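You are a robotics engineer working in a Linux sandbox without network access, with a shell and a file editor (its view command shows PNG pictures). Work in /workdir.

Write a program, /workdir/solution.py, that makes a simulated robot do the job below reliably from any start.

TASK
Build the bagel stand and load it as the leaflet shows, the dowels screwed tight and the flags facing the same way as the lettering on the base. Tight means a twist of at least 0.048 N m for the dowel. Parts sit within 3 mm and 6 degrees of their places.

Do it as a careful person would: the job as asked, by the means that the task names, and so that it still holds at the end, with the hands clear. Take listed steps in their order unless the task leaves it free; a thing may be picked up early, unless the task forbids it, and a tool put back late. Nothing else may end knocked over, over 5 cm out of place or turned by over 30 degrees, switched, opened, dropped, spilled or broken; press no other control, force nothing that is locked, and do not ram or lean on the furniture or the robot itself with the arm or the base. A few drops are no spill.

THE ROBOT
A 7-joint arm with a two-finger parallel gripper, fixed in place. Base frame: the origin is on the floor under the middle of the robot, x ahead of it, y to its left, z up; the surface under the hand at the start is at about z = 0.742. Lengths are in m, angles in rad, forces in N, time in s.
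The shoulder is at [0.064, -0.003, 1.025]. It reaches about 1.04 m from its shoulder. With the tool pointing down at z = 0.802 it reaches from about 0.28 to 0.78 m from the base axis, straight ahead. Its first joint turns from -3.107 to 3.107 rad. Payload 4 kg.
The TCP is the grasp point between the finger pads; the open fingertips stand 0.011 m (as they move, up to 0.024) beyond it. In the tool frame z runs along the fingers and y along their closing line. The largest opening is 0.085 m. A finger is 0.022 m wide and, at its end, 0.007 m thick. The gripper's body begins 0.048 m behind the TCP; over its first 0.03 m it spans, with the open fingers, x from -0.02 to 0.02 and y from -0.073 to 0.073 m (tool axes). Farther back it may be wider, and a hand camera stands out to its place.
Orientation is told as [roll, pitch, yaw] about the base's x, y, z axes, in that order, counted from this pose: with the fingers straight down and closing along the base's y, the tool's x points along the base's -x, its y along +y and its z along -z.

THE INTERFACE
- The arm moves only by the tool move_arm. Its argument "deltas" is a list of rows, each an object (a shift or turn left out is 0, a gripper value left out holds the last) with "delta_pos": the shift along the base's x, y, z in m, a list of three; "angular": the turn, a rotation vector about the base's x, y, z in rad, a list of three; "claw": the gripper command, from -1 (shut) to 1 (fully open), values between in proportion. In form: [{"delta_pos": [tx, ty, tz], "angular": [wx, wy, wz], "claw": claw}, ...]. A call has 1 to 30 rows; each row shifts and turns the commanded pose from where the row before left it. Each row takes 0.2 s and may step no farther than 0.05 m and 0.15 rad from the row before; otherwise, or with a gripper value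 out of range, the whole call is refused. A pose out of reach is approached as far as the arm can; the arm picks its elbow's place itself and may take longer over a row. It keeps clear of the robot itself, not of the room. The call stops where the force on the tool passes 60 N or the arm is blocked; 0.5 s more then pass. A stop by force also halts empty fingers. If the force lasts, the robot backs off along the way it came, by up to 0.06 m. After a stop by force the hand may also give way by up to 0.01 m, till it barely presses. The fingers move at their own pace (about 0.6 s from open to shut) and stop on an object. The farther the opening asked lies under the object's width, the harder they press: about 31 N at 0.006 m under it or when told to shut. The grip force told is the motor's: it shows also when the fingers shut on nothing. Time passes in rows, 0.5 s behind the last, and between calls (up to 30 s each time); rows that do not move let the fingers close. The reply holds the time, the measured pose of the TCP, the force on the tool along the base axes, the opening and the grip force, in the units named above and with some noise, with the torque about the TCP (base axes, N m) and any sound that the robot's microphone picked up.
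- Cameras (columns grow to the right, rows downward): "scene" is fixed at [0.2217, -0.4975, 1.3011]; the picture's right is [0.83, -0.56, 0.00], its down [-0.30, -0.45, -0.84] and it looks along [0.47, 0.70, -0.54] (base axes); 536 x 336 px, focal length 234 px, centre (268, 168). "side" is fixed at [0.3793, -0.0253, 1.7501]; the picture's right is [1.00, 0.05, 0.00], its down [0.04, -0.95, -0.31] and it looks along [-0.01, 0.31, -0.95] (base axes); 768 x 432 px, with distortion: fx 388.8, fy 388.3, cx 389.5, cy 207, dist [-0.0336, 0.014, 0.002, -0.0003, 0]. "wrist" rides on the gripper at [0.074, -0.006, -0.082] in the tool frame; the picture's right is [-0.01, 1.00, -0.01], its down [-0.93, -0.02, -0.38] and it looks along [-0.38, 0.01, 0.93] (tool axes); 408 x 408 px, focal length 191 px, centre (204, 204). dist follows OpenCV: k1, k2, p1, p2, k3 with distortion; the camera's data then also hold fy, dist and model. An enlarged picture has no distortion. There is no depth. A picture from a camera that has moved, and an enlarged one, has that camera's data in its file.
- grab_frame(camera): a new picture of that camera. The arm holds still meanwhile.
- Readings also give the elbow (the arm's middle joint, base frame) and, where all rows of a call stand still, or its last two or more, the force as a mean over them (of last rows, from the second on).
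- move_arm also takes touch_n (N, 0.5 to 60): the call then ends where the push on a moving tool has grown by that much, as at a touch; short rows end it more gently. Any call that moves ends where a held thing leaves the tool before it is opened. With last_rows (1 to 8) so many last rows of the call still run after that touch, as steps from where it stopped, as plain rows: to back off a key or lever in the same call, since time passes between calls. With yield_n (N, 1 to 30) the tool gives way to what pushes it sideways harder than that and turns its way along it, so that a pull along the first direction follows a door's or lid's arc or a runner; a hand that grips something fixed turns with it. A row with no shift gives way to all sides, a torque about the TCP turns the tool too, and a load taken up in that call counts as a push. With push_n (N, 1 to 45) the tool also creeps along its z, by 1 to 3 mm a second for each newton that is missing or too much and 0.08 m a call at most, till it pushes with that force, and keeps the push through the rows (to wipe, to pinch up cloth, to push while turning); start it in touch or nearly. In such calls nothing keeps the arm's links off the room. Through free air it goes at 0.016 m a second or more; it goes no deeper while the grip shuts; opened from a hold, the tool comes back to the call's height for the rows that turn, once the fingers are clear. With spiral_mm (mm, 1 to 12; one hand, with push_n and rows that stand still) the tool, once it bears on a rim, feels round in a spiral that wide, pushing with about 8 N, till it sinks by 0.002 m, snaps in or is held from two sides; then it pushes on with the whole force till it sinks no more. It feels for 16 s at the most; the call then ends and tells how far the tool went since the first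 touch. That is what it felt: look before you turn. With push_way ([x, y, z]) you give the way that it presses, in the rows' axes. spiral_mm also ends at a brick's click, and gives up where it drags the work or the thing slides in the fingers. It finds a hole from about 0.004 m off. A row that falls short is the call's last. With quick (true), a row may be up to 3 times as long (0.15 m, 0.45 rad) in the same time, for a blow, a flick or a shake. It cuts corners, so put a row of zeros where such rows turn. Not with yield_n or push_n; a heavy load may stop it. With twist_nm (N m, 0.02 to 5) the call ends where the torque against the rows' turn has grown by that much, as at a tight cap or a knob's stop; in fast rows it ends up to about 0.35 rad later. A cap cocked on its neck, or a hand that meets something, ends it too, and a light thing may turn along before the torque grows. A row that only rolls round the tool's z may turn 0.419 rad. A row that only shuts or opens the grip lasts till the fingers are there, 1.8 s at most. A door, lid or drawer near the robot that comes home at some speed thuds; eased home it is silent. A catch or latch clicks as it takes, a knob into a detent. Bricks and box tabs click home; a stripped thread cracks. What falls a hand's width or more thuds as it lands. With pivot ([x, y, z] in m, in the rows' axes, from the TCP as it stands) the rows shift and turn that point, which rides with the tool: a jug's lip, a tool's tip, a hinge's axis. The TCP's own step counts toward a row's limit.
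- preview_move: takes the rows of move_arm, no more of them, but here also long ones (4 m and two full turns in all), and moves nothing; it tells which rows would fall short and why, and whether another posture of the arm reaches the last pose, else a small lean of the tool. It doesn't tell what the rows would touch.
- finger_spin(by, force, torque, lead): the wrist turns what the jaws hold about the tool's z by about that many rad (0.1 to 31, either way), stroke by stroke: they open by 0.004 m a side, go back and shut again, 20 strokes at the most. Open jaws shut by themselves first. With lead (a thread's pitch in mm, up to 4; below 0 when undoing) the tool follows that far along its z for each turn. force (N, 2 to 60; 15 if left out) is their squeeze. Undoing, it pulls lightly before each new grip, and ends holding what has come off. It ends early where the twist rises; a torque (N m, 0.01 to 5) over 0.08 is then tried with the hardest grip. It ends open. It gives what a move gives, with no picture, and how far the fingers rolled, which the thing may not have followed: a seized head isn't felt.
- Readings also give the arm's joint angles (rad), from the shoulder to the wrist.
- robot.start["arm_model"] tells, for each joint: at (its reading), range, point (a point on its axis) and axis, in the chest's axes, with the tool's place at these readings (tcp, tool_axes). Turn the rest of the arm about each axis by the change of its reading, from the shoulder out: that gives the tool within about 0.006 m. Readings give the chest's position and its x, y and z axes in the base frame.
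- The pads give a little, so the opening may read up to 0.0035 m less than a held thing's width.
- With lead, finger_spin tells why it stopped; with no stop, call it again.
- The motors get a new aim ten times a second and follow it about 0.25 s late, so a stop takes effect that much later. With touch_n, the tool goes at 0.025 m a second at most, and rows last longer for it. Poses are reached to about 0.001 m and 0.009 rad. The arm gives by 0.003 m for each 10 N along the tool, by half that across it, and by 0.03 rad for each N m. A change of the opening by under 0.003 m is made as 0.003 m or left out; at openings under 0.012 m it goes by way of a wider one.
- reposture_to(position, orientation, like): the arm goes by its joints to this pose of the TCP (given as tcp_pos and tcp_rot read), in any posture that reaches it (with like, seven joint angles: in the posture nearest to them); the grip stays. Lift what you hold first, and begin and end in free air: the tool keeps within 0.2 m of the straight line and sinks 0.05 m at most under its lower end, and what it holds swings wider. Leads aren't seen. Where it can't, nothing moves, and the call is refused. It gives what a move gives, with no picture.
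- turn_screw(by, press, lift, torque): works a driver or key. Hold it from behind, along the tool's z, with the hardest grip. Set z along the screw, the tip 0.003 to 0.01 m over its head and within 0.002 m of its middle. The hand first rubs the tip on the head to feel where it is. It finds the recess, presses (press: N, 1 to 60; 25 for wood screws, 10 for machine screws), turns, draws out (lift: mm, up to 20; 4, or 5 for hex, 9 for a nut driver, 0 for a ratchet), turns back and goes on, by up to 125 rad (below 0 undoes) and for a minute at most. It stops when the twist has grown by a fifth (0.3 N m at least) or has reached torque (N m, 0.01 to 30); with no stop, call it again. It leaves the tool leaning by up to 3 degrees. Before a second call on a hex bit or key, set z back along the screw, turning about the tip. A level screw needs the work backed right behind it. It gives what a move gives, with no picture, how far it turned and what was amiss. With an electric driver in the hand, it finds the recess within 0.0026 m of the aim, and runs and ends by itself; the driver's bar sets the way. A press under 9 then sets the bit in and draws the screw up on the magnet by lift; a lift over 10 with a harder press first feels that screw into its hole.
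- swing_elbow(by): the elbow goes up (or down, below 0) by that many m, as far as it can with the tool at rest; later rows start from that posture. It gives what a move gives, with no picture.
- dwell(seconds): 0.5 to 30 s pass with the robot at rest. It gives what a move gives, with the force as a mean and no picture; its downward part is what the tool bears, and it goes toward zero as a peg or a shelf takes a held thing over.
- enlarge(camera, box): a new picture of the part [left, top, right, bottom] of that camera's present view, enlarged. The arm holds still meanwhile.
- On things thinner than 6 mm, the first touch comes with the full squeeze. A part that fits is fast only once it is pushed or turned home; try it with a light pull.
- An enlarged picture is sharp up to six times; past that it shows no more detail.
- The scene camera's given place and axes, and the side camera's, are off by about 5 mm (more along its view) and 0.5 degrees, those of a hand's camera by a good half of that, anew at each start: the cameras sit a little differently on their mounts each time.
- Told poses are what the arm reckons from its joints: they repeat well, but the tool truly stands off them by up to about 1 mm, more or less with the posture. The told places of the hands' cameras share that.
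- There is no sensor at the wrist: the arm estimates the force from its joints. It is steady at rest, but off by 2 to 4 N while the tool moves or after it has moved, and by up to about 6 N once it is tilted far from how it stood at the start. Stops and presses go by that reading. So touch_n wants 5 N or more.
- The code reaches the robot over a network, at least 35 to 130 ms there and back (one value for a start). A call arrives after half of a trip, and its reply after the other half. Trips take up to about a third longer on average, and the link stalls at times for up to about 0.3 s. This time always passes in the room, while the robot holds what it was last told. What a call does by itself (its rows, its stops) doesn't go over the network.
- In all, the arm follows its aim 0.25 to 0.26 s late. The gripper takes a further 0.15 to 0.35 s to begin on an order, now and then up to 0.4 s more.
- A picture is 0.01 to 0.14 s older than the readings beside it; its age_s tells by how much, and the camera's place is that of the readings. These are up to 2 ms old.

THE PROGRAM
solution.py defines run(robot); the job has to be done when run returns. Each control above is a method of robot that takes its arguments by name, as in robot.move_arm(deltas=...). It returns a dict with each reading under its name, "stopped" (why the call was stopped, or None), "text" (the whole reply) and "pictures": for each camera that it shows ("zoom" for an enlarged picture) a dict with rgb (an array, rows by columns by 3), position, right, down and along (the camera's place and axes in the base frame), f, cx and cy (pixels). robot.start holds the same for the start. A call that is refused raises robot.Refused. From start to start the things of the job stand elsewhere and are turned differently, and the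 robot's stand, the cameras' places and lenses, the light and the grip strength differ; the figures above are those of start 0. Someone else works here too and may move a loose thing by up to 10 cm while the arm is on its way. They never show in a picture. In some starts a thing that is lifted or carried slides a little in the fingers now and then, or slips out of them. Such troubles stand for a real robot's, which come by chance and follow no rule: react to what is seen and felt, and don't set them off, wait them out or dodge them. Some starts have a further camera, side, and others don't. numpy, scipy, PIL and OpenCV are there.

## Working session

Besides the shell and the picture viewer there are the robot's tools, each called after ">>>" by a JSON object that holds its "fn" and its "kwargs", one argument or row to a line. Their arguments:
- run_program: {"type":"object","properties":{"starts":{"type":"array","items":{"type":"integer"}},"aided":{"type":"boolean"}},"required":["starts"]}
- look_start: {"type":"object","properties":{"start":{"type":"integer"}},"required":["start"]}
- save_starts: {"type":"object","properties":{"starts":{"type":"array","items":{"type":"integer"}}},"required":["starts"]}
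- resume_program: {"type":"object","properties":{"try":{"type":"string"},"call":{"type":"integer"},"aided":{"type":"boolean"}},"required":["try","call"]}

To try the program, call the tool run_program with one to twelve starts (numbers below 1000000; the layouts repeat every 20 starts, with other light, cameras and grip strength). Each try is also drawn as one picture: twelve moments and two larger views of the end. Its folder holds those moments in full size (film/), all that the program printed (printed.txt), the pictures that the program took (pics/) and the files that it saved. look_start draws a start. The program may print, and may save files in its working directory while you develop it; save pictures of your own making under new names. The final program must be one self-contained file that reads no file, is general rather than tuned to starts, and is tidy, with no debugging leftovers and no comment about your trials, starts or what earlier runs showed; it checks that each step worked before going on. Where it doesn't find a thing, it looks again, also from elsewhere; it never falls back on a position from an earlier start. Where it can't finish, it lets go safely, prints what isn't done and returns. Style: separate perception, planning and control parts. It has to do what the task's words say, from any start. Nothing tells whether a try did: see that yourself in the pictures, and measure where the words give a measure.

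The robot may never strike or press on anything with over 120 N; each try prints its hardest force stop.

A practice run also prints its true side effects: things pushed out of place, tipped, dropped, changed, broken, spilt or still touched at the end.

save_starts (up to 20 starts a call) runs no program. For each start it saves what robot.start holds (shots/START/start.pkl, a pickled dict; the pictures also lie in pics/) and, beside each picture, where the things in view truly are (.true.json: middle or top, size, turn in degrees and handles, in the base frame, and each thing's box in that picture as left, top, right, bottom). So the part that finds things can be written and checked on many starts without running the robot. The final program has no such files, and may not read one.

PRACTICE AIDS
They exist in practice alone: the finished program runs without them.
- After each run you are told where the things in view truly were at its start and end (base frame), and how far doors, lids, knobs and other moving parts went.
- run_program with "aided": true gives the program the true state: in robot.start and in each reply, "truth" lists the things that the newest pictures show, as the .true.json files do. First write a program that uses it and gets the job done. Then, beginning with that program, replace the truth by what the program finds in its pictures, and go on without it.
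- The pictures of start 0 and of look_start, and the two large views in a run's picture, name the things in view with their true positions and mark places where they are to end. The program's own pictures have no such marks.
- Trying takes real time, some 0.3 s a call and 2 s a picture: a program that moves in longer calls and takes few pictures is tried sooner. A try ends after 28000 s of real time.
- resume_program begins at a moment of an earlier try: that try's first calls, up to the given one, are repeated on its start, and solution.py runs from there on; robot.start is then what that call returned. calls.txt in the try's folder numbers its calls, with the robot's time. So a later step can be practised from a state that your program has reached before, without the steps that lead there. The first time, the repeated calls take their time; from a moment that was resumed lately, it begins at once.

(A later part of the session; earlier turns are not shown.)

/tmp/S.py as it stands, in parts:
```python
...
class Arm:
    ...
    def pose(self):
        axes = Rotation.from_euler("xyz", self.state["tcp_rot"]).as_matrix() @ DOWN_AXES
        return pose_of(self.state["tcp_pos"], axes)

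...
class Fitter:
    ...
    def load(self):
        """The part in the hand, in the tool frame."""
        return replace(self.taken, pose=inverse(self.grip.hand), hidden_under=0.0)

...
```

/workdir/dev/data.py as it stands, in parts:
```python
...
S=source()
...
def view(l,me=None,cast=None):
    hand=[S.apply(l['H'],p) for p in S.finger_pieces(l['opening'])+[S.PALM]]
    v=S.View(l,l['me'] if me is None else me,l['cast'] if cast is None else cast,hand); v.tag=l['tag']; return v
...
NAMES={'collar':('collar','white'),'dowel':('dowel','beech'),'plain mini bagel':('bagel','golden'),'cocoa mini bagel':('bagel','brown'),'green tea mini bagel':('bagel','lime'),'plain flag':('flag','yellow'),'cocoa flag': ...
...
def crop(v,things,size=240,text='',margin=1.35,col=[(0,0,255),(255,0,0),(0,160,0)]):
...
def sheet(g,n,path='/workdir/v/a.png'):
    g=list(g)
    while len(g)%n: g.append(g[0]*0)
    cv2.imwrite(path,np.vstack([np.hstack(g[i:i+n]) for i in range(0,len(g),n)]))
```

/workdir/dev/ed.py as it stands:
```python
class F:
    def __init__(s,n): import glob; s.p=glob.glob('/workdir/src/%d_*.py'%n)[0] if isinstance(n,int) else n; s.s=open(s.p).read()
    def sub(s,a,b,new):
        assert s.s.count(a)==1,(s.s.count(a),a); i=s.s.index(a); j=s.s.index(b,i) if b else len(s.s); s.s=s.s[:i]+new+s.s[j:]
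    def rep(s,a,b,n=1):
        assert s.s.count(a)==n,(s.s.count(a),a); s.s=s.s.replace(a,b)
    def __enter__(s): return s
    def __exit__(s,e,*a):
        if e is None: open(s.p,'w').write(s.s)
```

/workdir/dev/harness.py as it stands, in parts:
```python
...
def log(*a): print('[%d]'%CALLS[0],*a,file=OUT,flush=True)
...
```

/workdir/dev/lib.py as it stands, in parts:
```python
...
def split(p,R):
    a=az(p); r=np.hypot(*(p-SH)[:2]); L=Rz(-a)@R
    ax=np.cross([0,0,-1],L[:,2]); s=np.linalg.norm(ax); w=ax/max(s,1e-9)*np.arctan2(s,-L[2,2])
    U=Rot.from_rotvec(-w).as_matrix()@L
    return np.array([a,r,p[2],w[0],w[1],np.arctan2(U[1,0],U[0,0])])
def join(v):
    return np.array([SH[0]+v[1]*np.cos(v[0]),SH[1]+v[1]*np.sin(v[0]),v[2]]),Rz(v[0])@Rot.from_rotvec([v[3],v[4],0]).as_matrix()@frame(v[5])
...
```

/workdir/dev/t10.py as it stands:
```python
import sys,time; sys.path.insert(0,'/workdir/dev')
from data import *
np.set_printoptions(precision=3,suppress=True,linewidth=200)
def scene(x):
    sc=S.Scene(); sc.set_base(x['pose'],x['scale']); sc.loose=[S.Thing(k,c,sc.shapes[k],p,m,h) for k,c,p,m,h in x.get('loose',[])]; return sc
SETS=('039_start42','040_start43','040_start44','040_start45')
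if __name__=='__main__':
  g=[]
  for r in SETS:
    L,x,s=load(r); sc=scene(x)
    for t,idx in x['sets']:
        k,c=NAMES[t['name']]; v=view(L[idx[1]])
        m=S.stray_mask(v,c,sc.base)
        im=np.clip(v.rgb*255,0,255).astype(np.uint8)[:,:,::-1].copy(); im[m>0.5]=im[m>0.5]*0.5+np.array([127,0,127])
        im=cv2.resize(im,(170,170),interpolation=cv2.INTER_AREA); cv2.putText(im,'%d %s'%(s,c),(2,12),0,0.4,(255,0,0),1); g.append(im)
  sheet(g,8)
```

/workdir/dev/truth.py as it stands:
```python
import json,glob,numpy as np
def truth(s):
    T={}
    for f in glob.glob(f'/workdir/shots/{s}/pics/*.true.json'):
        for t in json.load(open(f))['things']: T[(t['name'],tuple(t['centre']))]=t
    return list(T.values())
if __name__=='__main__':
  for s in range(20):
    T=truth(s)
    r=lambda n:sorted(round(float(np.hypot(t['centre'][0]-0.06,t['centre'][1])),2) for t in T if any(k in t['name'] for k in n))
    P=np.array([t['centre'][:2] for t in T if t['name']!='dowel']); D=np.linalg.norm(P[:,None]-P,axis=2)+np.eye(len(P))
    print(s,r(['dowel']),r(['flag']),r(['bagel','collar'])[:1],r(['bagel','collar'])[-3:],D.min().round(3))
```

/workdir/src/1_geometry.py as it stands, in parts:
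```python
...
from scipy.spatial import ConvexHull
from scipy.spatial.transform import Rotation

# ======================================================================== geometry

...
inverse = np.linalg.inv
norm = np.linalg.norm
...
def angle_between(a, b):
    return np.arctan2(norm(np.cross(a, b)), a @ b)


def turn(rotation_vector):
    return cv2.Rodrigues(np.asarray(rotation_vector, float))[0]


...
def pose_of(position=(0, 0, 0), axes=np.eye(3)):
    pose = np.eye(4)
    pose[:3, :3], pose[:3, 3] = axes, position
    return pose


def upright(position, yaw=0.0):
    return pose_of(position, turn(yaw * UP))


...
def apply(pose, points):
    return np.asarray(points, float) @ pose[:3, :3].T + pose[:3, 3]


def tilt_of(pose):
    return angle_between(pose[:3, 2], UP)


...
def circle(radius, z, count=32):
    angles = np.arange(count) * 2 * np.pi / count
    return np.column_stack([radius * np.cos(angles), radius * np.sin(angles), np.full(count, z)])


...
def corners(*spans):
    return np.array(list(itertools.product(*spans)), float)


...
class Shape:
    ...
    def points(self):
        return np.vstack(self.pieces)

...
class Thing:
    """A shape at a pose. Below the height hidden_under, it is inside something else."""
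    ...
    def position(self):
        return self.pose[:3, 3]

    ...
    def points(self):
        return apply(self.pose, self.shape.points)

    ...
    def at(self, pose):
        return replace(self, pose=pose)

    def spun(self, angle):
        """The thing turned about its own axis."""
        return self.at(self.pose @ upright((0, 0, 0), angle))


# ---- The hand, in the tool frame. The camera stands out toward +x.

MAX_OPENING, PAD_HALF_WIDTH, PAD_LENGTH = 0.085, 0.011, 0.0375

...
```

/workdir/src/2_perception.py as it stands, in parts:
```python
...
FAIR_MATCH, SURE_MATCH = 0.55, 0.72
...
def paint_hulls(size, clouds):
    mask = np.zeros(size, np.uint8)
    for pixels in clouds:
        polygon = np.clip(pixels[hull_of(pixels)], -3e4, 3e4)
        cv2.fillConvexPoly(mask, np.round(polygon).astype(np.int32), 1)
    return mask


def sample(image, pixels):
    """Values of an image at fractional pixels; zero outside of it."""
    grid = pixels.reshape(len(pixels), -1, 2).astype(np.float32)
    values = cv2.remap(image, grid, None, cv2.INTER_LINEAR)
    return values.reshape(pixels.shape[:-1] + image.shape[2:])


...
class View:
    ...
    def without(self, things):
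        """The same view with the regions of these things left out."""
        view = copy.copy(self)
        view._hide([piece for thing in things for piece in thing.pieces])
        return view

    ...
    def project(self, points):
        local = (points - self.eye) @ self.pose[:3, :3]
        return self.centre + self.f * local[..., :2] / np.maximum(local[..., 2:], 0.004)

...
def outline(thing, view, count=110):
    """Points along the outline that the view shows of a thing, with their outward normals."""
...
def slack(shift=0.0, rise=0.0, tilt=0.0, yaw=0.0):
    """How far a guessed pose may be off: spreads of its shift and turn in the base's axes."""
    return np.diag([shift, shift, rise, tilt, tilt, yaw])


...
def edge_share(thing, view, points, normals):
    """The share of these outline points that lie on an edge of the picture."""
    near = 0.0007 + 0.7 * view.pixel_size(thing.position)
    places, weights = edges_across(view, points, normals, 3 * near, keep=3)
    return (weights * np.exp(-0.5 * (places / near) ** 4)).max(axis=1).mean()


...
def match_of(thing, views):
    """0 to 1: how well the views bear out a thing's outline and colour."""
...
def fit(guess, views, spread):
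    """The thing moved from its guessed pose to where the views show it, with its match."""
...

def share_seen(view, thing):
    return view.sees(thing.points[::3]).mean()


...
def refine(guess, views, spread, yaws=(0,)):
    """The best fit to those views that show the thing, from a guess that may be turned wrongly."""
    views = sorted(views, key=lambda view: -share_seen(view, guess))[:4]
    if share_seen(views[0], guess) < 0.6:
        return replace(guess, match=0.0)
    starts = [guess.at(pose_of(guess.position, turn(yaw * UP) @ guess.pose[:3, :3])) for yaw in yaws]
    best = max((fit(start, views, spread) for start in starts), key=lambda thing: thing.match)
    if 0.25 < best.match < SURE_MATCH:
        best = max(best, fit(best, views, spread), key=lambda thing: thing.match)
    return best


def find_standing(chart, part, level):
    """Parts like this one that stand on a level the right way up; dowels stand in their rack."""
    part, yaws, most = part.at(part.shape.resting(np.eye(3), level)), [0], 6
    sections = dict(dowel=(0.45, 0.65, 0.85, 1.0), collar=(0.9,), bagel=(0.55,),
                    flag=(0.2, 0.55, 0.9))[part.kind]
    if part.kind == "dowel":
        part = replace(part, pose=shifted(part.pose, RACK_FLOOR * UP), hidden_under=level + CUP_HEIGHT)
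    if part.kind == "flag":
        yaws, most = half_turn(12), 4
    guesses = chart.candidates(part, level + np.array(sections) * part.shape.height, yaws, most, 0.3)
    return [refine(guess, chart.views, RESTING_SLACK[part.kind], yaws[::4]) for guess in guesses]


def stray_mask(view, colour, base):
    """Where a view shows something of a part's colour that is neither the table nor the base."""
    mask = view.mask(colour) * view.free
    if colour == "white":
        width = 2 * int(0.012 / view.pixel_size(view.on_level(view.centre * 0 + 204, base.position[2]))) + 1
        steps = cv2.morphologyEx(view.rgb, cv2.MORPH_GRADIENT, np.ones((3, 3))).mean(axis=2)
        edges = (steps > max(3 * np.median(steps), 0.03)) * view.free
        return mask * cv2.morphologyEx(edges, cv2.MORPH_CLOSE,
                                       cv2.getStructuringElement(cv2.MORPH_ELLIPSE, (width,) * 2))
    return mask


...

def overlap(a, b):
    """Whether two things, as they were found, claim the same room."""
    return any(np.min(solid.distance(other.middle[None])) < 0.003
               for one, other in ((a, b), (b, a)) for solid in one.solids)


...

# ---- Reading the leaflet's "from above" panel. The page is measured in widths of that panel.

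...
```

View /workdir/v/a.png

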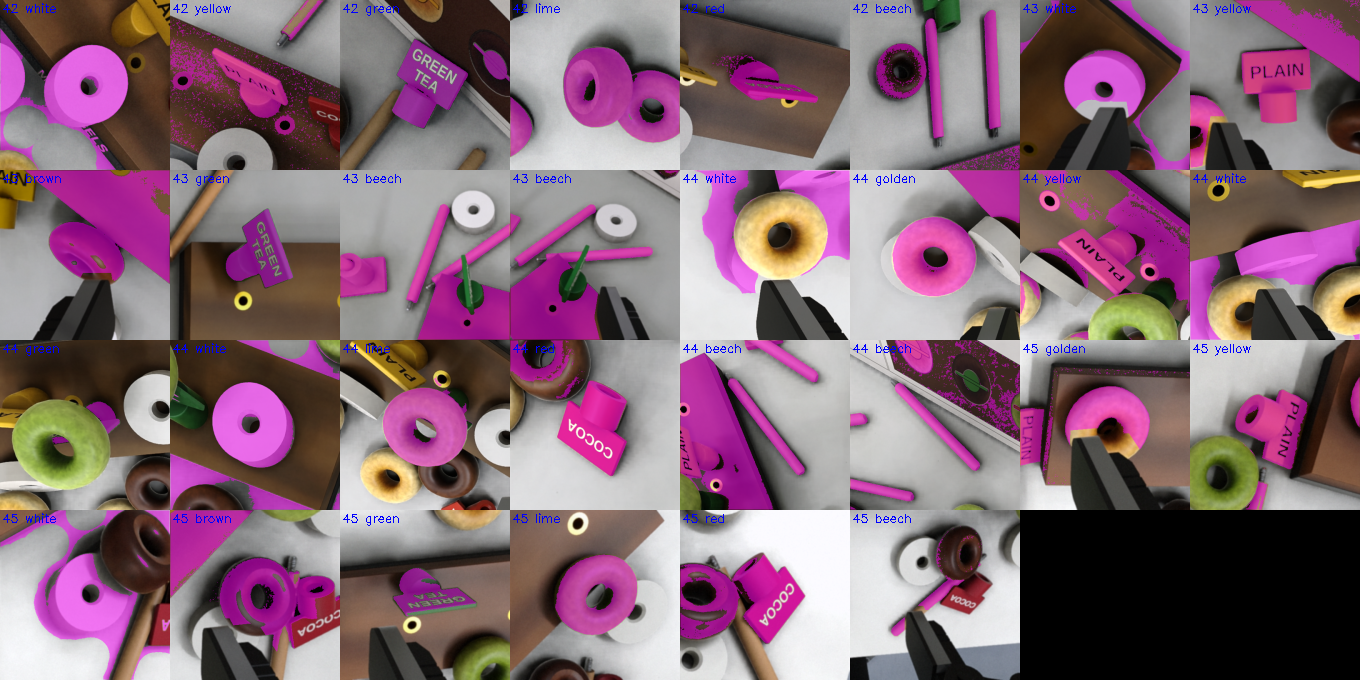

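```bash
cd /workdir && python3 - <<'E'
import sys; sys.path.insert(0,'/workdir/dev')
from ed import F
with F(2) as f:
    f.sub("def stray_mask(view, colour, base):","def overlap(a, b):","")
    f.rep('''# ---- Reading the leaflet's''','''# ---- Finding parts that have fallen, and may lie any way up.

def bare_wood(view, base):
    """Where a view shows the base itself and not something that lies on it."""
    within = cv2.dilate(paint_hulls(view.free.shape, [view.project(base.points)]), np.ones((5, 5)))
    if not np.any(within * view.free):
        return within
    tone = np.log(cv2.blur(view.rgb, (3, 3)) + 0.04) @ [[1, 0, 0.5], [-1, -1, 0.5], [0, 1, 0]]
    red, blue, light = cv2.split(tone - np.median(tone[within * view.free > 0], axis=0))
    return within * (np.hypot(red / 0.15, blue / 0.3) < 1) * (light < 0.3)


def traces(view, part, base):
    """Where a view shows a part's colour; for a white part, as pale as the table, white's edges."""
    mask = view.mask(part.colour)
    if part.colour != "white":
        return cv2.blur(np.float32(mask * (1 - bare_wood(view, base))), (3, 3)) * view.free
    steps = cv2.morphologyEx(view.rgb, cv2.MORPH_GRADIENT, np.ones((3, 3))).mean(axis=2)
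    edges = (steps > max(3 * np.median(steps), 0.03)) * cv2.dilate(mask, np.ones((3, 3)))
    distance = cv2.distanceTransform(np.uint8(edges * view.free == 0), cv2.DIST_L2, 3)
    pixel = float(view.eye[2] - base.position[2]) / view.f
    return np.float32(1 / (1 + (distance * pixel / 0.002) ** 2)) * view.free


def probes(part, count=40):
    """Points of a part, from its middle, that leave traces in a view, and points that don't."""
    shape = part.shape
    if part.colour == "white":
        outer, _, bore = shape.rims
        return np.vstack([outer, bore[::3]]), np.vstack([(outer + bore)[::2] / 2, 1.25 * outer[::2]])
    low, high = shape.points.min(axis=0) - 0.01, shape.points.max(axis=0) + 0.01
    cloud = low + (high - low) * Halton(3, scramble=False).random(4000)
    gaps = shape.distance(cloud)
    return [cloud[chosen][:count] - shape.middle
            for chosen in (gaps < -0.001, (gaps > 0.004) & (gaps < 0.009))]


def tumbled_candidates(views, part, base, low, high):
    """Likely poses of a part that lies in the box between two corners, the likeliest first.

    Random poses are scored by how they cover the part's traces; the best are varied further.
    """
    random = np.random.default_rng(0)
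    images = [np.dstack([traces(view, part, base), view.free]) for view in views]
    inside, around = probes(part)

    def traced(points):
        total = sum(sample(image, view.project(points)) for view, image in zip(views, images))
        return (total[..., 0] / np.maximum(total[..., 1], 2)) ** 2 * (points[..., 2] > low[2])

    def fittest(places, turns):
        axes = turns.as_matrix()
        inner, outer = [traced(places[:, None] + cloud @ axes.transpose(0, 2, 1)).mean(axis=1)
                        for cloud in (inside, around)]
        order = np.argsort(0.7 * outer - inner)
        niches = np.round(np.hstack([places / 0.04, axes[:, :, 2] / 0.6]))[order]
        best = order[np.sort(np.unique(niches, axis=0, return_index=True)[1])[:120]]
        return places[best], turns[best]

    seeds = random.uniform(low, high, (400, 500, 3))
    seeds = seeds[traced(seeds) > 0.5]
    if not len(seeds):
        return []
    turns = Rotation.from_quat(random.normal(size=(8000, 4)))
    places, turns = fittest(random.choice(seeds, 8000) - turns.apply(random.choice(inside, 8000)),
                            turns)
    for step in np.geomspace(0.008, 0.001, 9):
        parents = np.repeat(np.arange(len(places)), 20)
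        noise = random.normal(size=(len(parents), 6)) * step
        noise[::20] = 0
        twist = Rotation.from_rotvec(noise[:, 3:] / norm(inside, axis=1).mean())
        places, turns = fittest(places[parents] + noise[:, :3], twist * turns[parents])
    return [part.at(pose_of(place - axes @ part.shape.middle, axes))
            for place, axes in zip(places, turns.as_matrix())]


def spread_out(things, most, distance, angle=np.inf):
    """The first of the things that differ from one another in place or in their axis."""
    kept = []
    for thing in things:
        if all(norm(thing.middle - other.middle) > distance
               or angle_between(thing.pose[:3, 2], other.pose[:3, 2]) > angle for other in kept):
            kept.append(thing)
    return kept[:most]


def fit_tumbled(guess, views):
    """The best fit from a guess that may be off in any way, or be the wrong way round."""
    middle, fits = pose_of(guess.shape.middle), []
    for flip in (0, np.pi)[:1 + (guess.kind == "dowel")]:
        start = guess.at(guess.pose @ middle @ pose_of(axes=turn([flip, 0, 0])) @ inverse(middle))
        angle = 0.007 / np.ptp(guess.shape.points, axis=0).max()
        spread = slack(0.003, 0.003, angle, angle)
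        spread[:3, 3:] = angle * np.cross(np.eye(3), start.position - start.middle).T
        fits.append(refine(start, views, spread))
    return max(fits, key=lambda thing: thing.match)


# ---- Reading the leaflet's''')
with F(1) as f:
    f.rep("from scipy.spatial.transform import Rotation\n","from scipy.spatial.transform import Rotation\nfrom scipy.stats.qmc import Halton\n")
E
cat > dev/t11.py <<'E'
from t10 import *
g=[]
for r in SETS:
    L,x,s=load(r); sc=scene(x)
    for t,idx in x['sets']:
        k,c=NAMES[t['name']]
        if len(sys.argv)>1 and k not in sys.argv[1:]: continue
        vs=[view(L[i]) for i in idx]; m=np.array(t['centre']); t0=time.time()
        part=S.Thing(k,c,sc.shapes[k],np.eye(4)); h=0.08 if k=='dowel' else 0.04
        cs=S.tumbled_candidates(vs,part,sc.base,[m[0]-h,m[1]-h,sc.table],[m[0]+h,m[1]+h,sc.table+0.11]); t1=time.time()
        fs=[S.fit_tumbled(q,vs) for q in S.spread_out(cs,5,0.015,0.4)]
        b=max(fs,key=lambda f:f.match)
        print(s,c,k,'tilt',t['tilt'],'| cand',((cs[0].middle-m)*1e3).round(),round(np.degrees(S.tilt_of(cs[0].pose))),'| fit',((b.middle-m)*1e3).round(),round(np.degrees(S.tilt_of(b.pose))),np.round([f.match for f in fs],2),'%.1f %.1f'%(t1-t0,time.time()-t1))
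        g.append(crop(vs[0],[b],165,'%d %s %.2f'%(s,c,b.match)))
sheet(g,8)
E
cd dev && python3 t11.py
```

```text
42 white collar tilt 0 | cand [-0. -0. 14.] 179 | fit [-0. -0. -1.] 0 [0.35 0.99 0.51 0.93 0.99] 0.5 0.4
42 yellow flag tilt 0 | cand [-2.  2. -3.] 11 | fit [ 0.  0. -1.] 0 [0.94 0.42 0.52 0.46 0.4 ] 0.4 0.4
42 green flag tilt 80 | cand [-8. -3. -7.] 131 | fit [-0. -2. -7.] 124 [0.54 0.47 0.47 0.56 0.53] 0.4 0.5
42 lime bagel tilt 141 | cand [ 22. -30.  -9.] 12 | fit [ 0. -0. -1.] 35 [0.94 0.94 1.   1.   0.66] 0.4 0.7
42 red flag tilt 0 | cand [ 1. -3. -9.] 8 | fit [-1.  0. -1.] 0 [0.3  0.39 0.41 0.91 0.36] 0.5 0.5
42 beech dowel tilt 90 | cand [-1. -1.  1.] 91 | fit [ 63. -31.   3.] 90 [0.71 0.77 0.64 0.61 0.77] 0.5 0.7
43 white collar tilt 0 | cand [-1. -0. -0.] 6 | fit [-1.  0. -0.] 0 [0.99 0.54 0.99 0.76 0.74] 0.4 0.4
43 yellow flag tilt 110 | cand [ 7. -3. -3.] 119 | fit [ 0.  1. -1.] 108 [0.55 0.39 0.61 0.34 0.37] 0.5 0.5
43 brown bagel tilt 40 | cand [-0.  2.  2.] 45 | fit [-0.  0. -0.] 41 [1. 1. 1. 1. 1.] 0.5 0.8
43 green flag tilt 0 | cand [ 5.  3. -8.] 18 | fit [ 2.  7. -4.] 24 [0.41 0.36 0.39 0.29 0.34] 0.5 0.5
43 beech dowel tilt 90 | cand [9. 7. 0.] 88 | fit [ 48. -28.  -0.] 90 [0.67 0.69 0.7  0.7  0.68] 0.4 0.6
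43 beech dowel tilt 90 | cand [-39.  35.   1.] 90 | fit [-0.  0. -0.] 90 [0.67 0.67 0.65 0.64 0.65] 0.4 0.7
44 white collar tilt 180 | cand [-1. -1.  6.] 30 | fit [ 55. -16.  18.] 130 [0.42 0.29 0.32 0.42 0.43] 0.4 0.5
44 golden bagel tilt 15 | cand [ 2. -1. -1.] 155 | fit [ 0. -1.  1.] 165 [1.   1.   0.99 0.79 0.76] 0.4 0.6
44 yellow flag tilt 0 | cand [-2.  2. 11.] 1 | fit [ 0. -1.  1.] 0 [0.81 0.47 0.27 0.29 0.3 ] 0.4 0.4
44 white collar tilt 126 | cand [ 1. -1.  2.] 56 | fit [ 0. -1.  1.] 53 [0.96 0.51 0.53 0.64 0.54] 0.4 0.5
44 green flag tilt 0 | cand [ -3.   0. -20.] 22 | fit [ 14.  -2. -36.] 140 [0.2  0.14 0.2  0.13 0.16] 0.4 0.2
44 white collar tilt 180 | cand [-0. -1.  1.] 3 | fit [-0. -1.  1.] 0 [0.82 0.23 0.82 0.64 0.82] 0.4 0.4
44 lime bagel tilt 0 | cand [-1.  0. -0.] 13 | fit [ 0. -0.  1.] 0 [1. 1. 1. 1. 1.] 0.4 0.5
44 red flag tilt 110 | cand [ 1. -4.  3.] 114 | fit [ 0. -0.  1.] 110 [0.97 0.51 0.44 0.43 0.46] 0.4 0.4
44 beech dowel tilt 90 | cand [ 6. -4.  1.] 91 | fit [ 8. -5.  0.] 90 [0.89 0.91 0.9  0.81 0.71] 0.4 0.4
44 beech dowel tilt 90 | cand [-0.  1.  3.] 91 | fit [-0. -1. -0.] 90 [0.85 0.78 0.69 0.67 0.78] 0.4 0.5
45 golden bagel tilt 0 | cand [2. 1. 2.] 3 | fit [0. 0. 1.] 1 [1.   1.   0.97 0.94 1.  ] 0.4 0.5
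45 yellow flag tilt 110 | cand [-3. -2. -0.] 99 | fit [-1.  0. -0.] 110 [0.79 0.49 0.38 0.41 0.39] 0.4 0.4
45 white collar tilt 180 | cand [1. 1. 2.] 7 | fit [-0.  1.  1.] 1 [0.68 0.43 0.69 0.45 0.41] 0.4 0.7
45 brown bagel tilt 152 | cand [1. 0. 0.] 31 | fit [0. 1. 0.] 152 [0.99 0.99 0.8  0.73 0.99] 0.4 0.6
45 green flag tilt 0 | cand [ -4.   2. -13.] 20 | fit [-1. -4. -2.] 16 [0.39 0.43 0.29 0.28 0.39] 0.4 0.4
45 lime bagel tilt 0 | cand [1. 1. 2.] 7 | fit [-0.  1.  1.] 180 [1.   1.   0.99 0.97 1.  ] 0.4 0.5
45 red flag tilt 103 | cand [ 0. -0.  0.] 121 | fit [-0.  0. -1.] 105 [0.82 0.36 0.38 0.52 0.45] 0.4 0.4
45 beech dowel tilt 90 | cand [-17.   0.   4.] 91 | fit [-38.   1.  29.] 136 [0.42 0.38 0.42 0.38 0.45] 0.4 0.7
```

View /workdir/v/a.png

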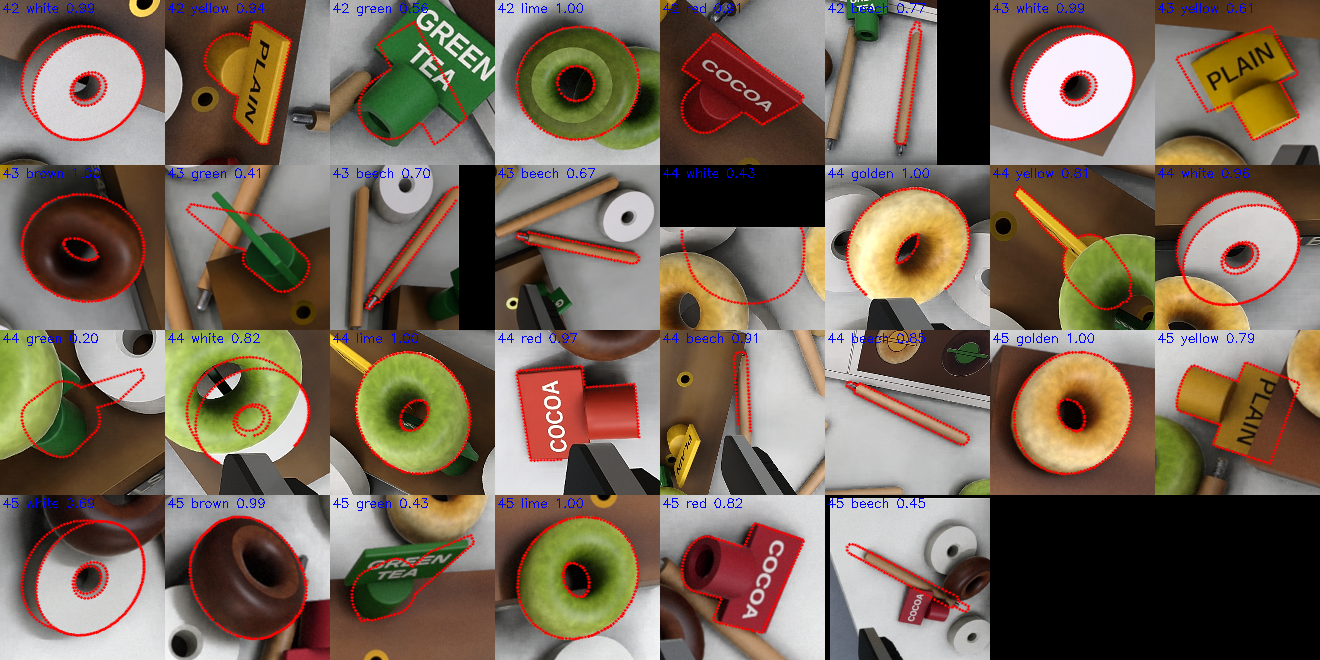

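```bash
cd /workdir && python3 - <<'E'
import sys; sys.path.insert(0,'/workdir/dev')
from ed import F
with F(2) as f:
    f.sub("    mask = view.mask(part.colour)\n    if part.colour != ","def probes(",'''    mask, pixel = view.mask(part.colour), float(view.eye[2] - base.position[2]) / view.f
    if part.colour == "white":
        steps = cv2.morphologyEx(view.rgb, cv2.MORPH_GRADIENT, np.ones((3, 3))).mean(axis=2)
        edges = (steps > max(3 * np.median(steps), 0.03)) * cv2.dilate(mask, np.ones((3, 3)))
        distance = cv2.distanceTransform(np.uint8(edges * view.free == 0), cv2.DIST_L2, 3)
        return view.free / (1 + (distance * pixel / 0.002) ** 2)
    mask = cv2.medianBlur(np.float32(mask * (1 - bare_wood(view, base))), 3)
    if part.kind == "flag":  # fill in its letters
        mask = cv2.morphologyEx(mask, cv2.MORPH_CLOSE, np.ones((2 * int(0.002 / pixel) + 3,) * 2))
    return view.free * cv2.blur(mask, (3, 3))


''')
    f.rep("def probes(part, count=40):","def probes(part, count=70):")
    f.rep("for chosen in (gaps < -0.001, (gaps > 0.004) & (gaps < 0.009))]","for chosen in ((gaps < 0) & (gaps > -0.002), (gaps > 0.004) & (gaps < 0.009))]")
    f.sub("def fit_tumbled(guess, views):","# ---- Reading the leaflet's",'''def fit_tumbled(guess, views):
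    """The best fit from a guess that may be off in any way."""
    angle = 0.008 / np.ptp(guess.shape.points, axis=0).max()
    spread = slack(0.003, 0.003, angle, angle)
    spread[:3, 3:] = angle * np.cross(np.eye(3), guess.position - guess.middle).T
    spins = (0, -0.4, 0.4) if guess.kind == "flag" else (0,)
    return best_of(refine(guess.spun(spin), views, spread) for spin in spins)


def fit_lying_dowel(guess, views):
    """The dowel as fitted by its shaft alone, with the stud at the end that shows one."""
    shaft, stud = [replace(guess.shape, pieces=[piece]) for piece in guess.shape.pieces]
    seen = fit_tumbled(replace(guess, shape=shaft), views)

    def stud_edges(dowel):
        end = replace(dowel, shape=stud)
        outlines = [(view, *outline(end, view, 40)) for view in views]
        return sum(share * (edge_share(end, view, points, normals) - 0.5)
                   for view, points, normals, share in outlines if share > 0.15)

    return replace(max(seen, seen.overturned(), key=stud_edges), shape=guess.shape)


def find_tumbled(views, part, base, low, high):
    """The best match for the part in the box between two corners."""
    guesses = spread_out(tumbled_candidates(views, part, base, low, high), 5, 0.015, 0.4)
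    fitter = fit_lying_dowel if part.kind == "dowel" else fit_tumbled
    return best_of([part] + [fitter(guess, views) for guess in guesses])


''')
    f.sub("    best = max((fit(start, views, spread) for start in starts)","def find_standing",'''    best = best_of(fit(start, views, spread) for start in starts)
    return best_of([best, fit(best, views, spread)]) if 0.25 < best.match < SURE_MATCH else best


''')
    f.rep('''def share_seen(view, thing):''','''def best_of(things):
    return max(things, key=lambda thing: thing.match)


def share_seen(view, thing):''')
with F(1) as f:
    f.rep('''        return self.at(self.pose @ upright((0, 0, 0), angle))
''','''        return self.at(self.pose @ upright((0, 0, 0), angle))

    def overturned(self):
        """The thing with its top and its foot exchanged."""
        return self.at(self.pose @ pose_of(2 * self.shape.middle, turn([0, np.pi, 0])))
''')
with F('dev/t11.py') as f:
    f.sub("        cs=S.tumbled","        g.append",'''        b=S.find_tumbled(vs,part,sc.base,[m[0]-h,m[1]-h,sc.table],[m[0]+h,m[1]+h,sc.table+0.11])
        print(s,c,k,'tilt',t['tilt'],'| fit',((b.middle-m)*1e3).round(),round(np.degrees(S.tilt_of(b.pose))),'%.2f'%b.match,np.round([S.match_of(b,[v]) for v in vs],2),'%.1f'%(time.time()-t0))
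''')
E
cd dev && python3 t11.py
```

```text
42 white collar tilt 0 | fit [-0. -0. -1.] 0 0.99 [1.   1.   0.99 0.99] 1.0
42 yellow flag tilt 0 | fit [ 0.  0. -1.] 0 0.94 [0.97 0.91 0.93 0.94] 1.8
42 green flag tilt 80 | fit [-1. -0. -0.] 81 0.92 [0.96 0.92 0.89 0.92] 1.7
42 lime bagel tilt 141 | fit [-0. -0. -0.] 39 1.00 [1. 1. 1. 1.] 1.2
42 red flag tilt 0 | fit [-1.  0. -1.] 0 0.91 [0.93 0.86 0.89 0.94] 2.0
42 beech dowel tilt 90 | fit [ 57. -41.   0.] 90 0.79 [0.62 1.   0.61 0.95] 1.1
43 white collar tilt 0 | fit [-1.  0. -0.] 0 0.99 [1.   0.98 1.   0.99] 0.9
43 yellow flag tilt 110 | fit [ 0.  0. -1.] 110 0.92 [0.82 0.96 0.96 0.94] 2.1
43 brown bagel tilt 40 | fit [-0.  0. -0.] 139 1.00 [1. 1. 1. 1.] 1.2
43 green flag tilt 0 | fit [ 0. -1. -1.] 0 0.90 [0.95 0.93 0.9  0.83] 2.0
43 beech dowel tilt 90 | fit [ 0. -1. -0.] 90 0.76 [0.87 0.75 0.68 0.78] 1.0
43 beech dowel tilt 90 | fit [-48.  27.  -0.] 90 0.72 [0.83 0.65 0.72 0.72] 1.0
44 white collar tilt 180 | fit [ 56. -15.  18.] 130 0.43 [0.31 0.4  0.77 0.39] 1.0
44 golden bagel tilt 15 | fit [ 0. -1.  1.] 15 1.00 [1. 1. 1. 1.] 1.4
44 yellow flag tilt 0 | fit [ 0. -1.  1.] 0 0.81 [0.31 0.95 0.98 0.98] 2.0
44 white collar tilt 126 | fit [ 0. -1.  1.] 53 0.96 [0.92 0.96 1.   0.94] 1.0
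44 green flag tilt 0 | fit [ -3.   4. -11.] 27 0.21 [0.2  0.07 0.14 0.43] 1.4
44 white collar tilt 180 | fit [-0. -1.  1.] 0 0.82 [0.15 1.   1.   1.  ] 0.9
44 lime bagel tilt 0 | fit [ 0. -0.  1.] 0 1.00 [1. 1. 1. 1.] 1.3
44 red flag tilt 110 | fit [ 0. -0.  1.] 110 0.97 [0.94 0.96 0.97 1.  ] 2.0
44 beech dowel tilt 90 | fit [-26.  81.   6.] 94 0.97 [1.   0.92 0.97 1.  ] 1.0
44 beech dowel tilt 90 | fit [-0.  0. -1.] 92 0.82 [0.78 0.84 0.7  0.96] 1.0
45 golden bagel tilt 0 | fit [0. 0. 1.] 1 1.00 [1. 1. 1. 1.] 1.2
45 yellow flag tilt 110 | fit [-1.  0. -0.] 110 0.79 [0.7  0.89 0.88 0.69] 2.0
45 white collar tilt 180 | fit [-0.  1.  1.] 1 0.69 [0.57 0.73 0.69 0.77] 1.3
45 brown bagel tilt 152 | fit [0. 1. 0.] 152 0.99 [1.   0.96 1.   1.  ] 1.5
45 green flag tilt 0 | fit [-1.  1. -0.] 0 0.86 [0.88 0.77 0.86 0.94] 2.3
45 lime bagel tilt 0 | fit [-0.  1.  1.] 0 1.00 [1.   1.   0.99 1.  ] 1.5
45 red flag tilt 103 | fit [-0.  0.  0.] 103 0.87 [0.87 0.91 0.96 0.72] 2.1
45 beech dowel tilt 90 | fit [-0. -0.  0.] 90 0.49 [0.52 0.45 0.4  0.58] 1.1
```

View /workdir/v/a.png

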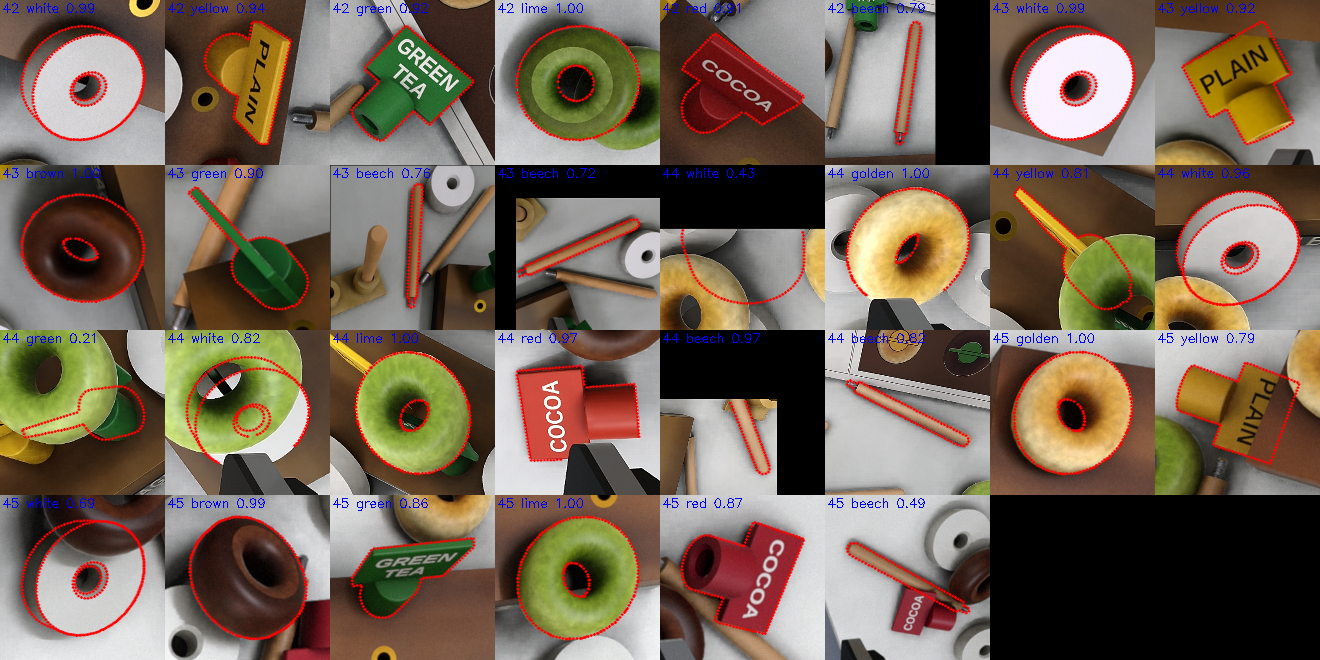

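```bash
cd /workdir && cat > dev/t12.py <<'E'
from t10 import *
for r in SETS[int(sys.argv[1])::2]+(('038_start42',) if sys.argv[1]=='0' else ()):
    L,x,s=load(r); sc=scene(x); vs=[view(L[i]).without(sc.loose) for i in x['survey']]
    tr=[t for t in x['truth'] if not any(np.linalg.norm(l.middle-t['centre'])<0.008 for l in sc.loose)]
    for k,c in sorted({NAMES[t['name']] for t in tr}):
        part=S.Thing(k,c,sc.shapes[k],np.eye(4)); t0=time.time(); res=[]
        for a in(-0.3,-0.1,0.1,0.3):
            for b in(-0.3,-0.1,0.1,0.3):
                m=sc.base.position+[a,b,0]
                res.append(S.find_tumbled(vs,part,sc.base,[m[0]-.1,m[1]-.1,sc.table],[m[0]+.1,m[1]+.1,sc.table+0.09]))
        res=S.spread_out(sorted(res,key=lambda t:-t.match),6,0.03); T=[np.array(t['centre']) for t in tr if NAMES[t['name']]==(k,c)]
        print(r,c,k,len(T),' '.join('%.2f%s'%(q.match,'*' if min(np.linalg.norm(q.middle-t) for t in T)<0.02 else '') for q in res),'%.0fs'%(time.time()-t0),flush=True)
E
cd dev && (OMP_NUM_THREADS=1 python3 t12.py 0 > /tmp/o0 2>&1 & OMP_NUM_THREADS=1 python3 t12.py 1 > /tmp/o1 2>&1; wait; cat /tmp/o0 /tmp/o1)
```

```text
039_start42 lime bagel 1 0.32 0.15 0.00 10s
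039_start42 white collar 1 0.95* 0.79 0.68 0.68 0.51 0.50 19s
039_start42 beech dowel 1 1.00 0.94 0.89* 0.67 0.65 0.60 19s
039_start42 green flag 1 0.69 0.64* 0.51 0.10 0.00 12s
039_start42 red flag 1 0.62* 0.55 0.52 0.50 0.50 0.39 18s
039_start42 yellow flag 1 0.85* 0.61 0.54 0.53 0.28 0.16 23s
040_start44 golden bagel 1 0.67 0.64 0.56 0.26 0.24 0.13 19s
040_start44 lime bagel 1 1.00* 0.35 0.27 0.12 0.00 14s
040_start44 white collar 3 1.00* 0.77 0.75* 0.74 0.73 0.72 20s
040_start44 beech dowel 2 1.00 0.97* 0.88 0.86 0.85 0.77 17s
040_start44 green flag 1 0.23 0.22 0.10 0.00 12s
040_start44 red flag 1 0.96* 0.57 0.55 0.53 0.50 0.50 20s
040_start44 yellow flag 1 0.65 0.60 0.59 0.52 0.31 0.13 25s
038_start42 golden bagel 1 0.88 0.61 0.58 0.56 0.48 0.47 24s
038_start42 lime bagel 1 0.29 0.19 0.00 10s
038_start42 white collar 2 0.94* 0.69 0.65 0.65 0.59 0.57 18s
038_start42 beech dowel 2 0.93 0.92* 0.90 0.79 0.74* 0.65 19s
038_start42 green flag 1 0.61* 0.59 0.49 0.29 0.11 0.00 15s
038_start42 red flag 1 0.63* 0.61 0.52 0.35 0.00 16s
038_start42 yellow flag 1 0.82* 0.58 0.57 0.51 0.48 0.16 20s
040_start43 brown bagel 1 0.92* 0.72 0.65 0.55 0.08 0.03 21s
040_start43 white collar 1 0.92* 0.81 0.79 0.66 0.63 0.55 18s
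040_start43 beech dowel 2 1.00 0.79 0.76* 0.76* 0.71 0.70 19s
040_start43 green flag 1 0.54* 0.44 0.23 0.06 0.00 11s
040_start43 yellow flag 1 0.71* 0.59 0.55 0.51 0.29 0.00 27s
040_start45 brown bagel 1 0.77 0.65 0.54 0.49 0.42 0.40 20s
040_start45 golden bagel 1 0.97* 0.88 0.75 0.71 0.63 0.62 29s
040_start45 lime bagel 1 0.83* 0.29 0.12 0.07 0.00 13s
040_start45 white collar 1 0.73 0.73 0.66 0.63 0.61 0.55 19s
040_start45 beech dowel 1 1.00 0.99 0.78 0.73 0.73 0.72 24s
040_start45 green flag 1 0.61* 0.52 0.17 0.00 9s
040_start45 red flag 1 0.60* 0.49 0.40 0.07 0.05 0.00 15s
040_start45 yellow flag 1 0.78 0.66 0.59* 0.56 0.55 0.53 27s
```

```bash
cd /workdir && cat > dev/t12.py <<'E'
from t10 import *
out=[]
for r in SETS[int(sys.argv[1])::2]+(('038_start42',) if sys.argv[1]=='0' else ()):
    L,x,s=load(r); sc=scene(x); vs=[view(L[i]) for i in x['survey']]
    tr=[t for t in x['truth'] if not any(np.linalg.norm(l.middle-t['centre'])<0.008 for l in sc.loose)]
    for k,c in sorted({NAMES[t['name']] for t in tr}):
        if c in('green','red'): continue
        part=S.Thing(k,c,sc.shapes[k],np.eye(4)); t0=time.time(); res=[]
        for a in(-0.3,-0.1,0.1,0.3):
            for b in(-0.3,-0.1,0.1,0.3):
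                m=sc.base.position+[a,b,0]
                res.append(S.find_tumbled([v.without(sc.loose) for v in vs],part,sc.base,[m[0]-.1,m[1]-.1,sc.table],[m[0]+.1,m[1]+.1,sc.table+0.09]))
        res=S.spread_out(sorted(res,key=lambda t:-t.match),4,0.03); T=[np.array(t['centre']) for t in tr if NAMES[t['name']]==(k,c)]
        for q in res:
            if q.match>0.7 and min(np.linalg.norm(q.middle-t) for t in T)>0.02:
                sh=[S.share_seen(v.without(sc.loose),q) for v in vs]
                out.append(crop(vs[int(np.argmax(sh))],[q],150,'%d %s %.2f n%.1f'%(s,c[:3],q.match,sum(sh)),1.6))
pickle.dump(out,open('/tmp/o%s.pkl'%sys.argv[1],'wb'))
E
cd dev && (OMP_NUM_THREADS=1 python3 t12.py 0 > /tmp/o0 2>&1 & OMP_NUM_THREADS=1 python3 t12.py 1 > /tmp/o1 2>&1; wait; cat /tmp/o0 /tmp/o1); python3 -c "
from data import *
sheet(pickle.load(open('/tmp/o0.pkl','rb'))+pickle.load(open('/tmp/o1.pkl','rb')),8)"
```

```text
(no output)
```

View /workdir/v/a.png

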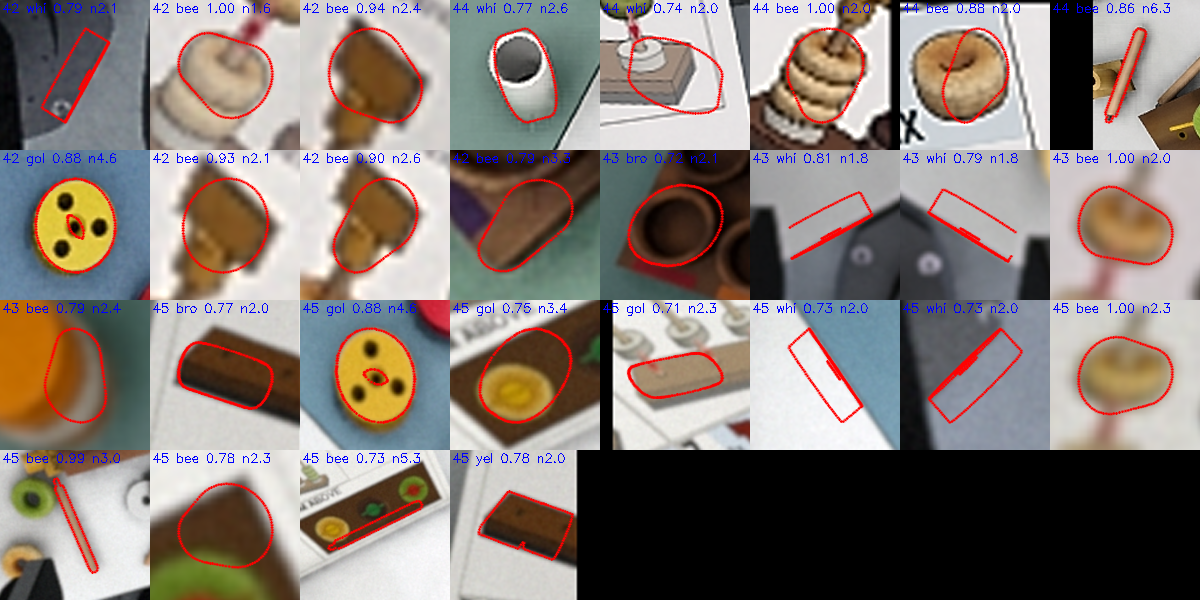

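```bash
cd /workdir && cat > dev/t13.py <<'E'
from t10 import *
g=[]
def polar(b,v):
    if S.apply(np.linalg.inv(b.pose),v.eye)[2]<0: b=b.overturned()
    k=b.shape.height/S.BAGEL_HEIGHT
    P=np.array([S.circle(r*k,b.shape.height/2,72) for r in np.arange(0.008,0.026,0.00025)])
    im=S.sample(v.rgb,v.project(S.apply(b.pose,P))); im=im/im.mean()*0.45
    return cv2.resize(np.clip(im*255,0,255).astype(np.uint8)[:,:,::-1],(144,144))
for r in SETS:
    L,x,s=load(r); sc=scene(x)
    for t,idx in x['sets']:
        k,c=NAMES[t['name']]
        if k!='bagel': continue
        vs=[view(L[i]) for i in idx]; m=np.array(t['centre']); part=S.Thing(k,c,sc.shapes[k],np.eye(4)); h=0.02
        b=S.find_tumbled(vs,part,sc.base,[m[0]-h,m[1]-h,sc.table],[m[0]+h,m[1]+h,sc.table+0.11])
        for v in vs:
            im=polar(b,v); cv2.putText(im,'%d %d'%(s,t['tilt']),(2,12),0,0.4,(255,255,255),1); g.append(im)
sheet(g,8)
E
cd dev && python3 t13.py
```

```text
(no output)
```

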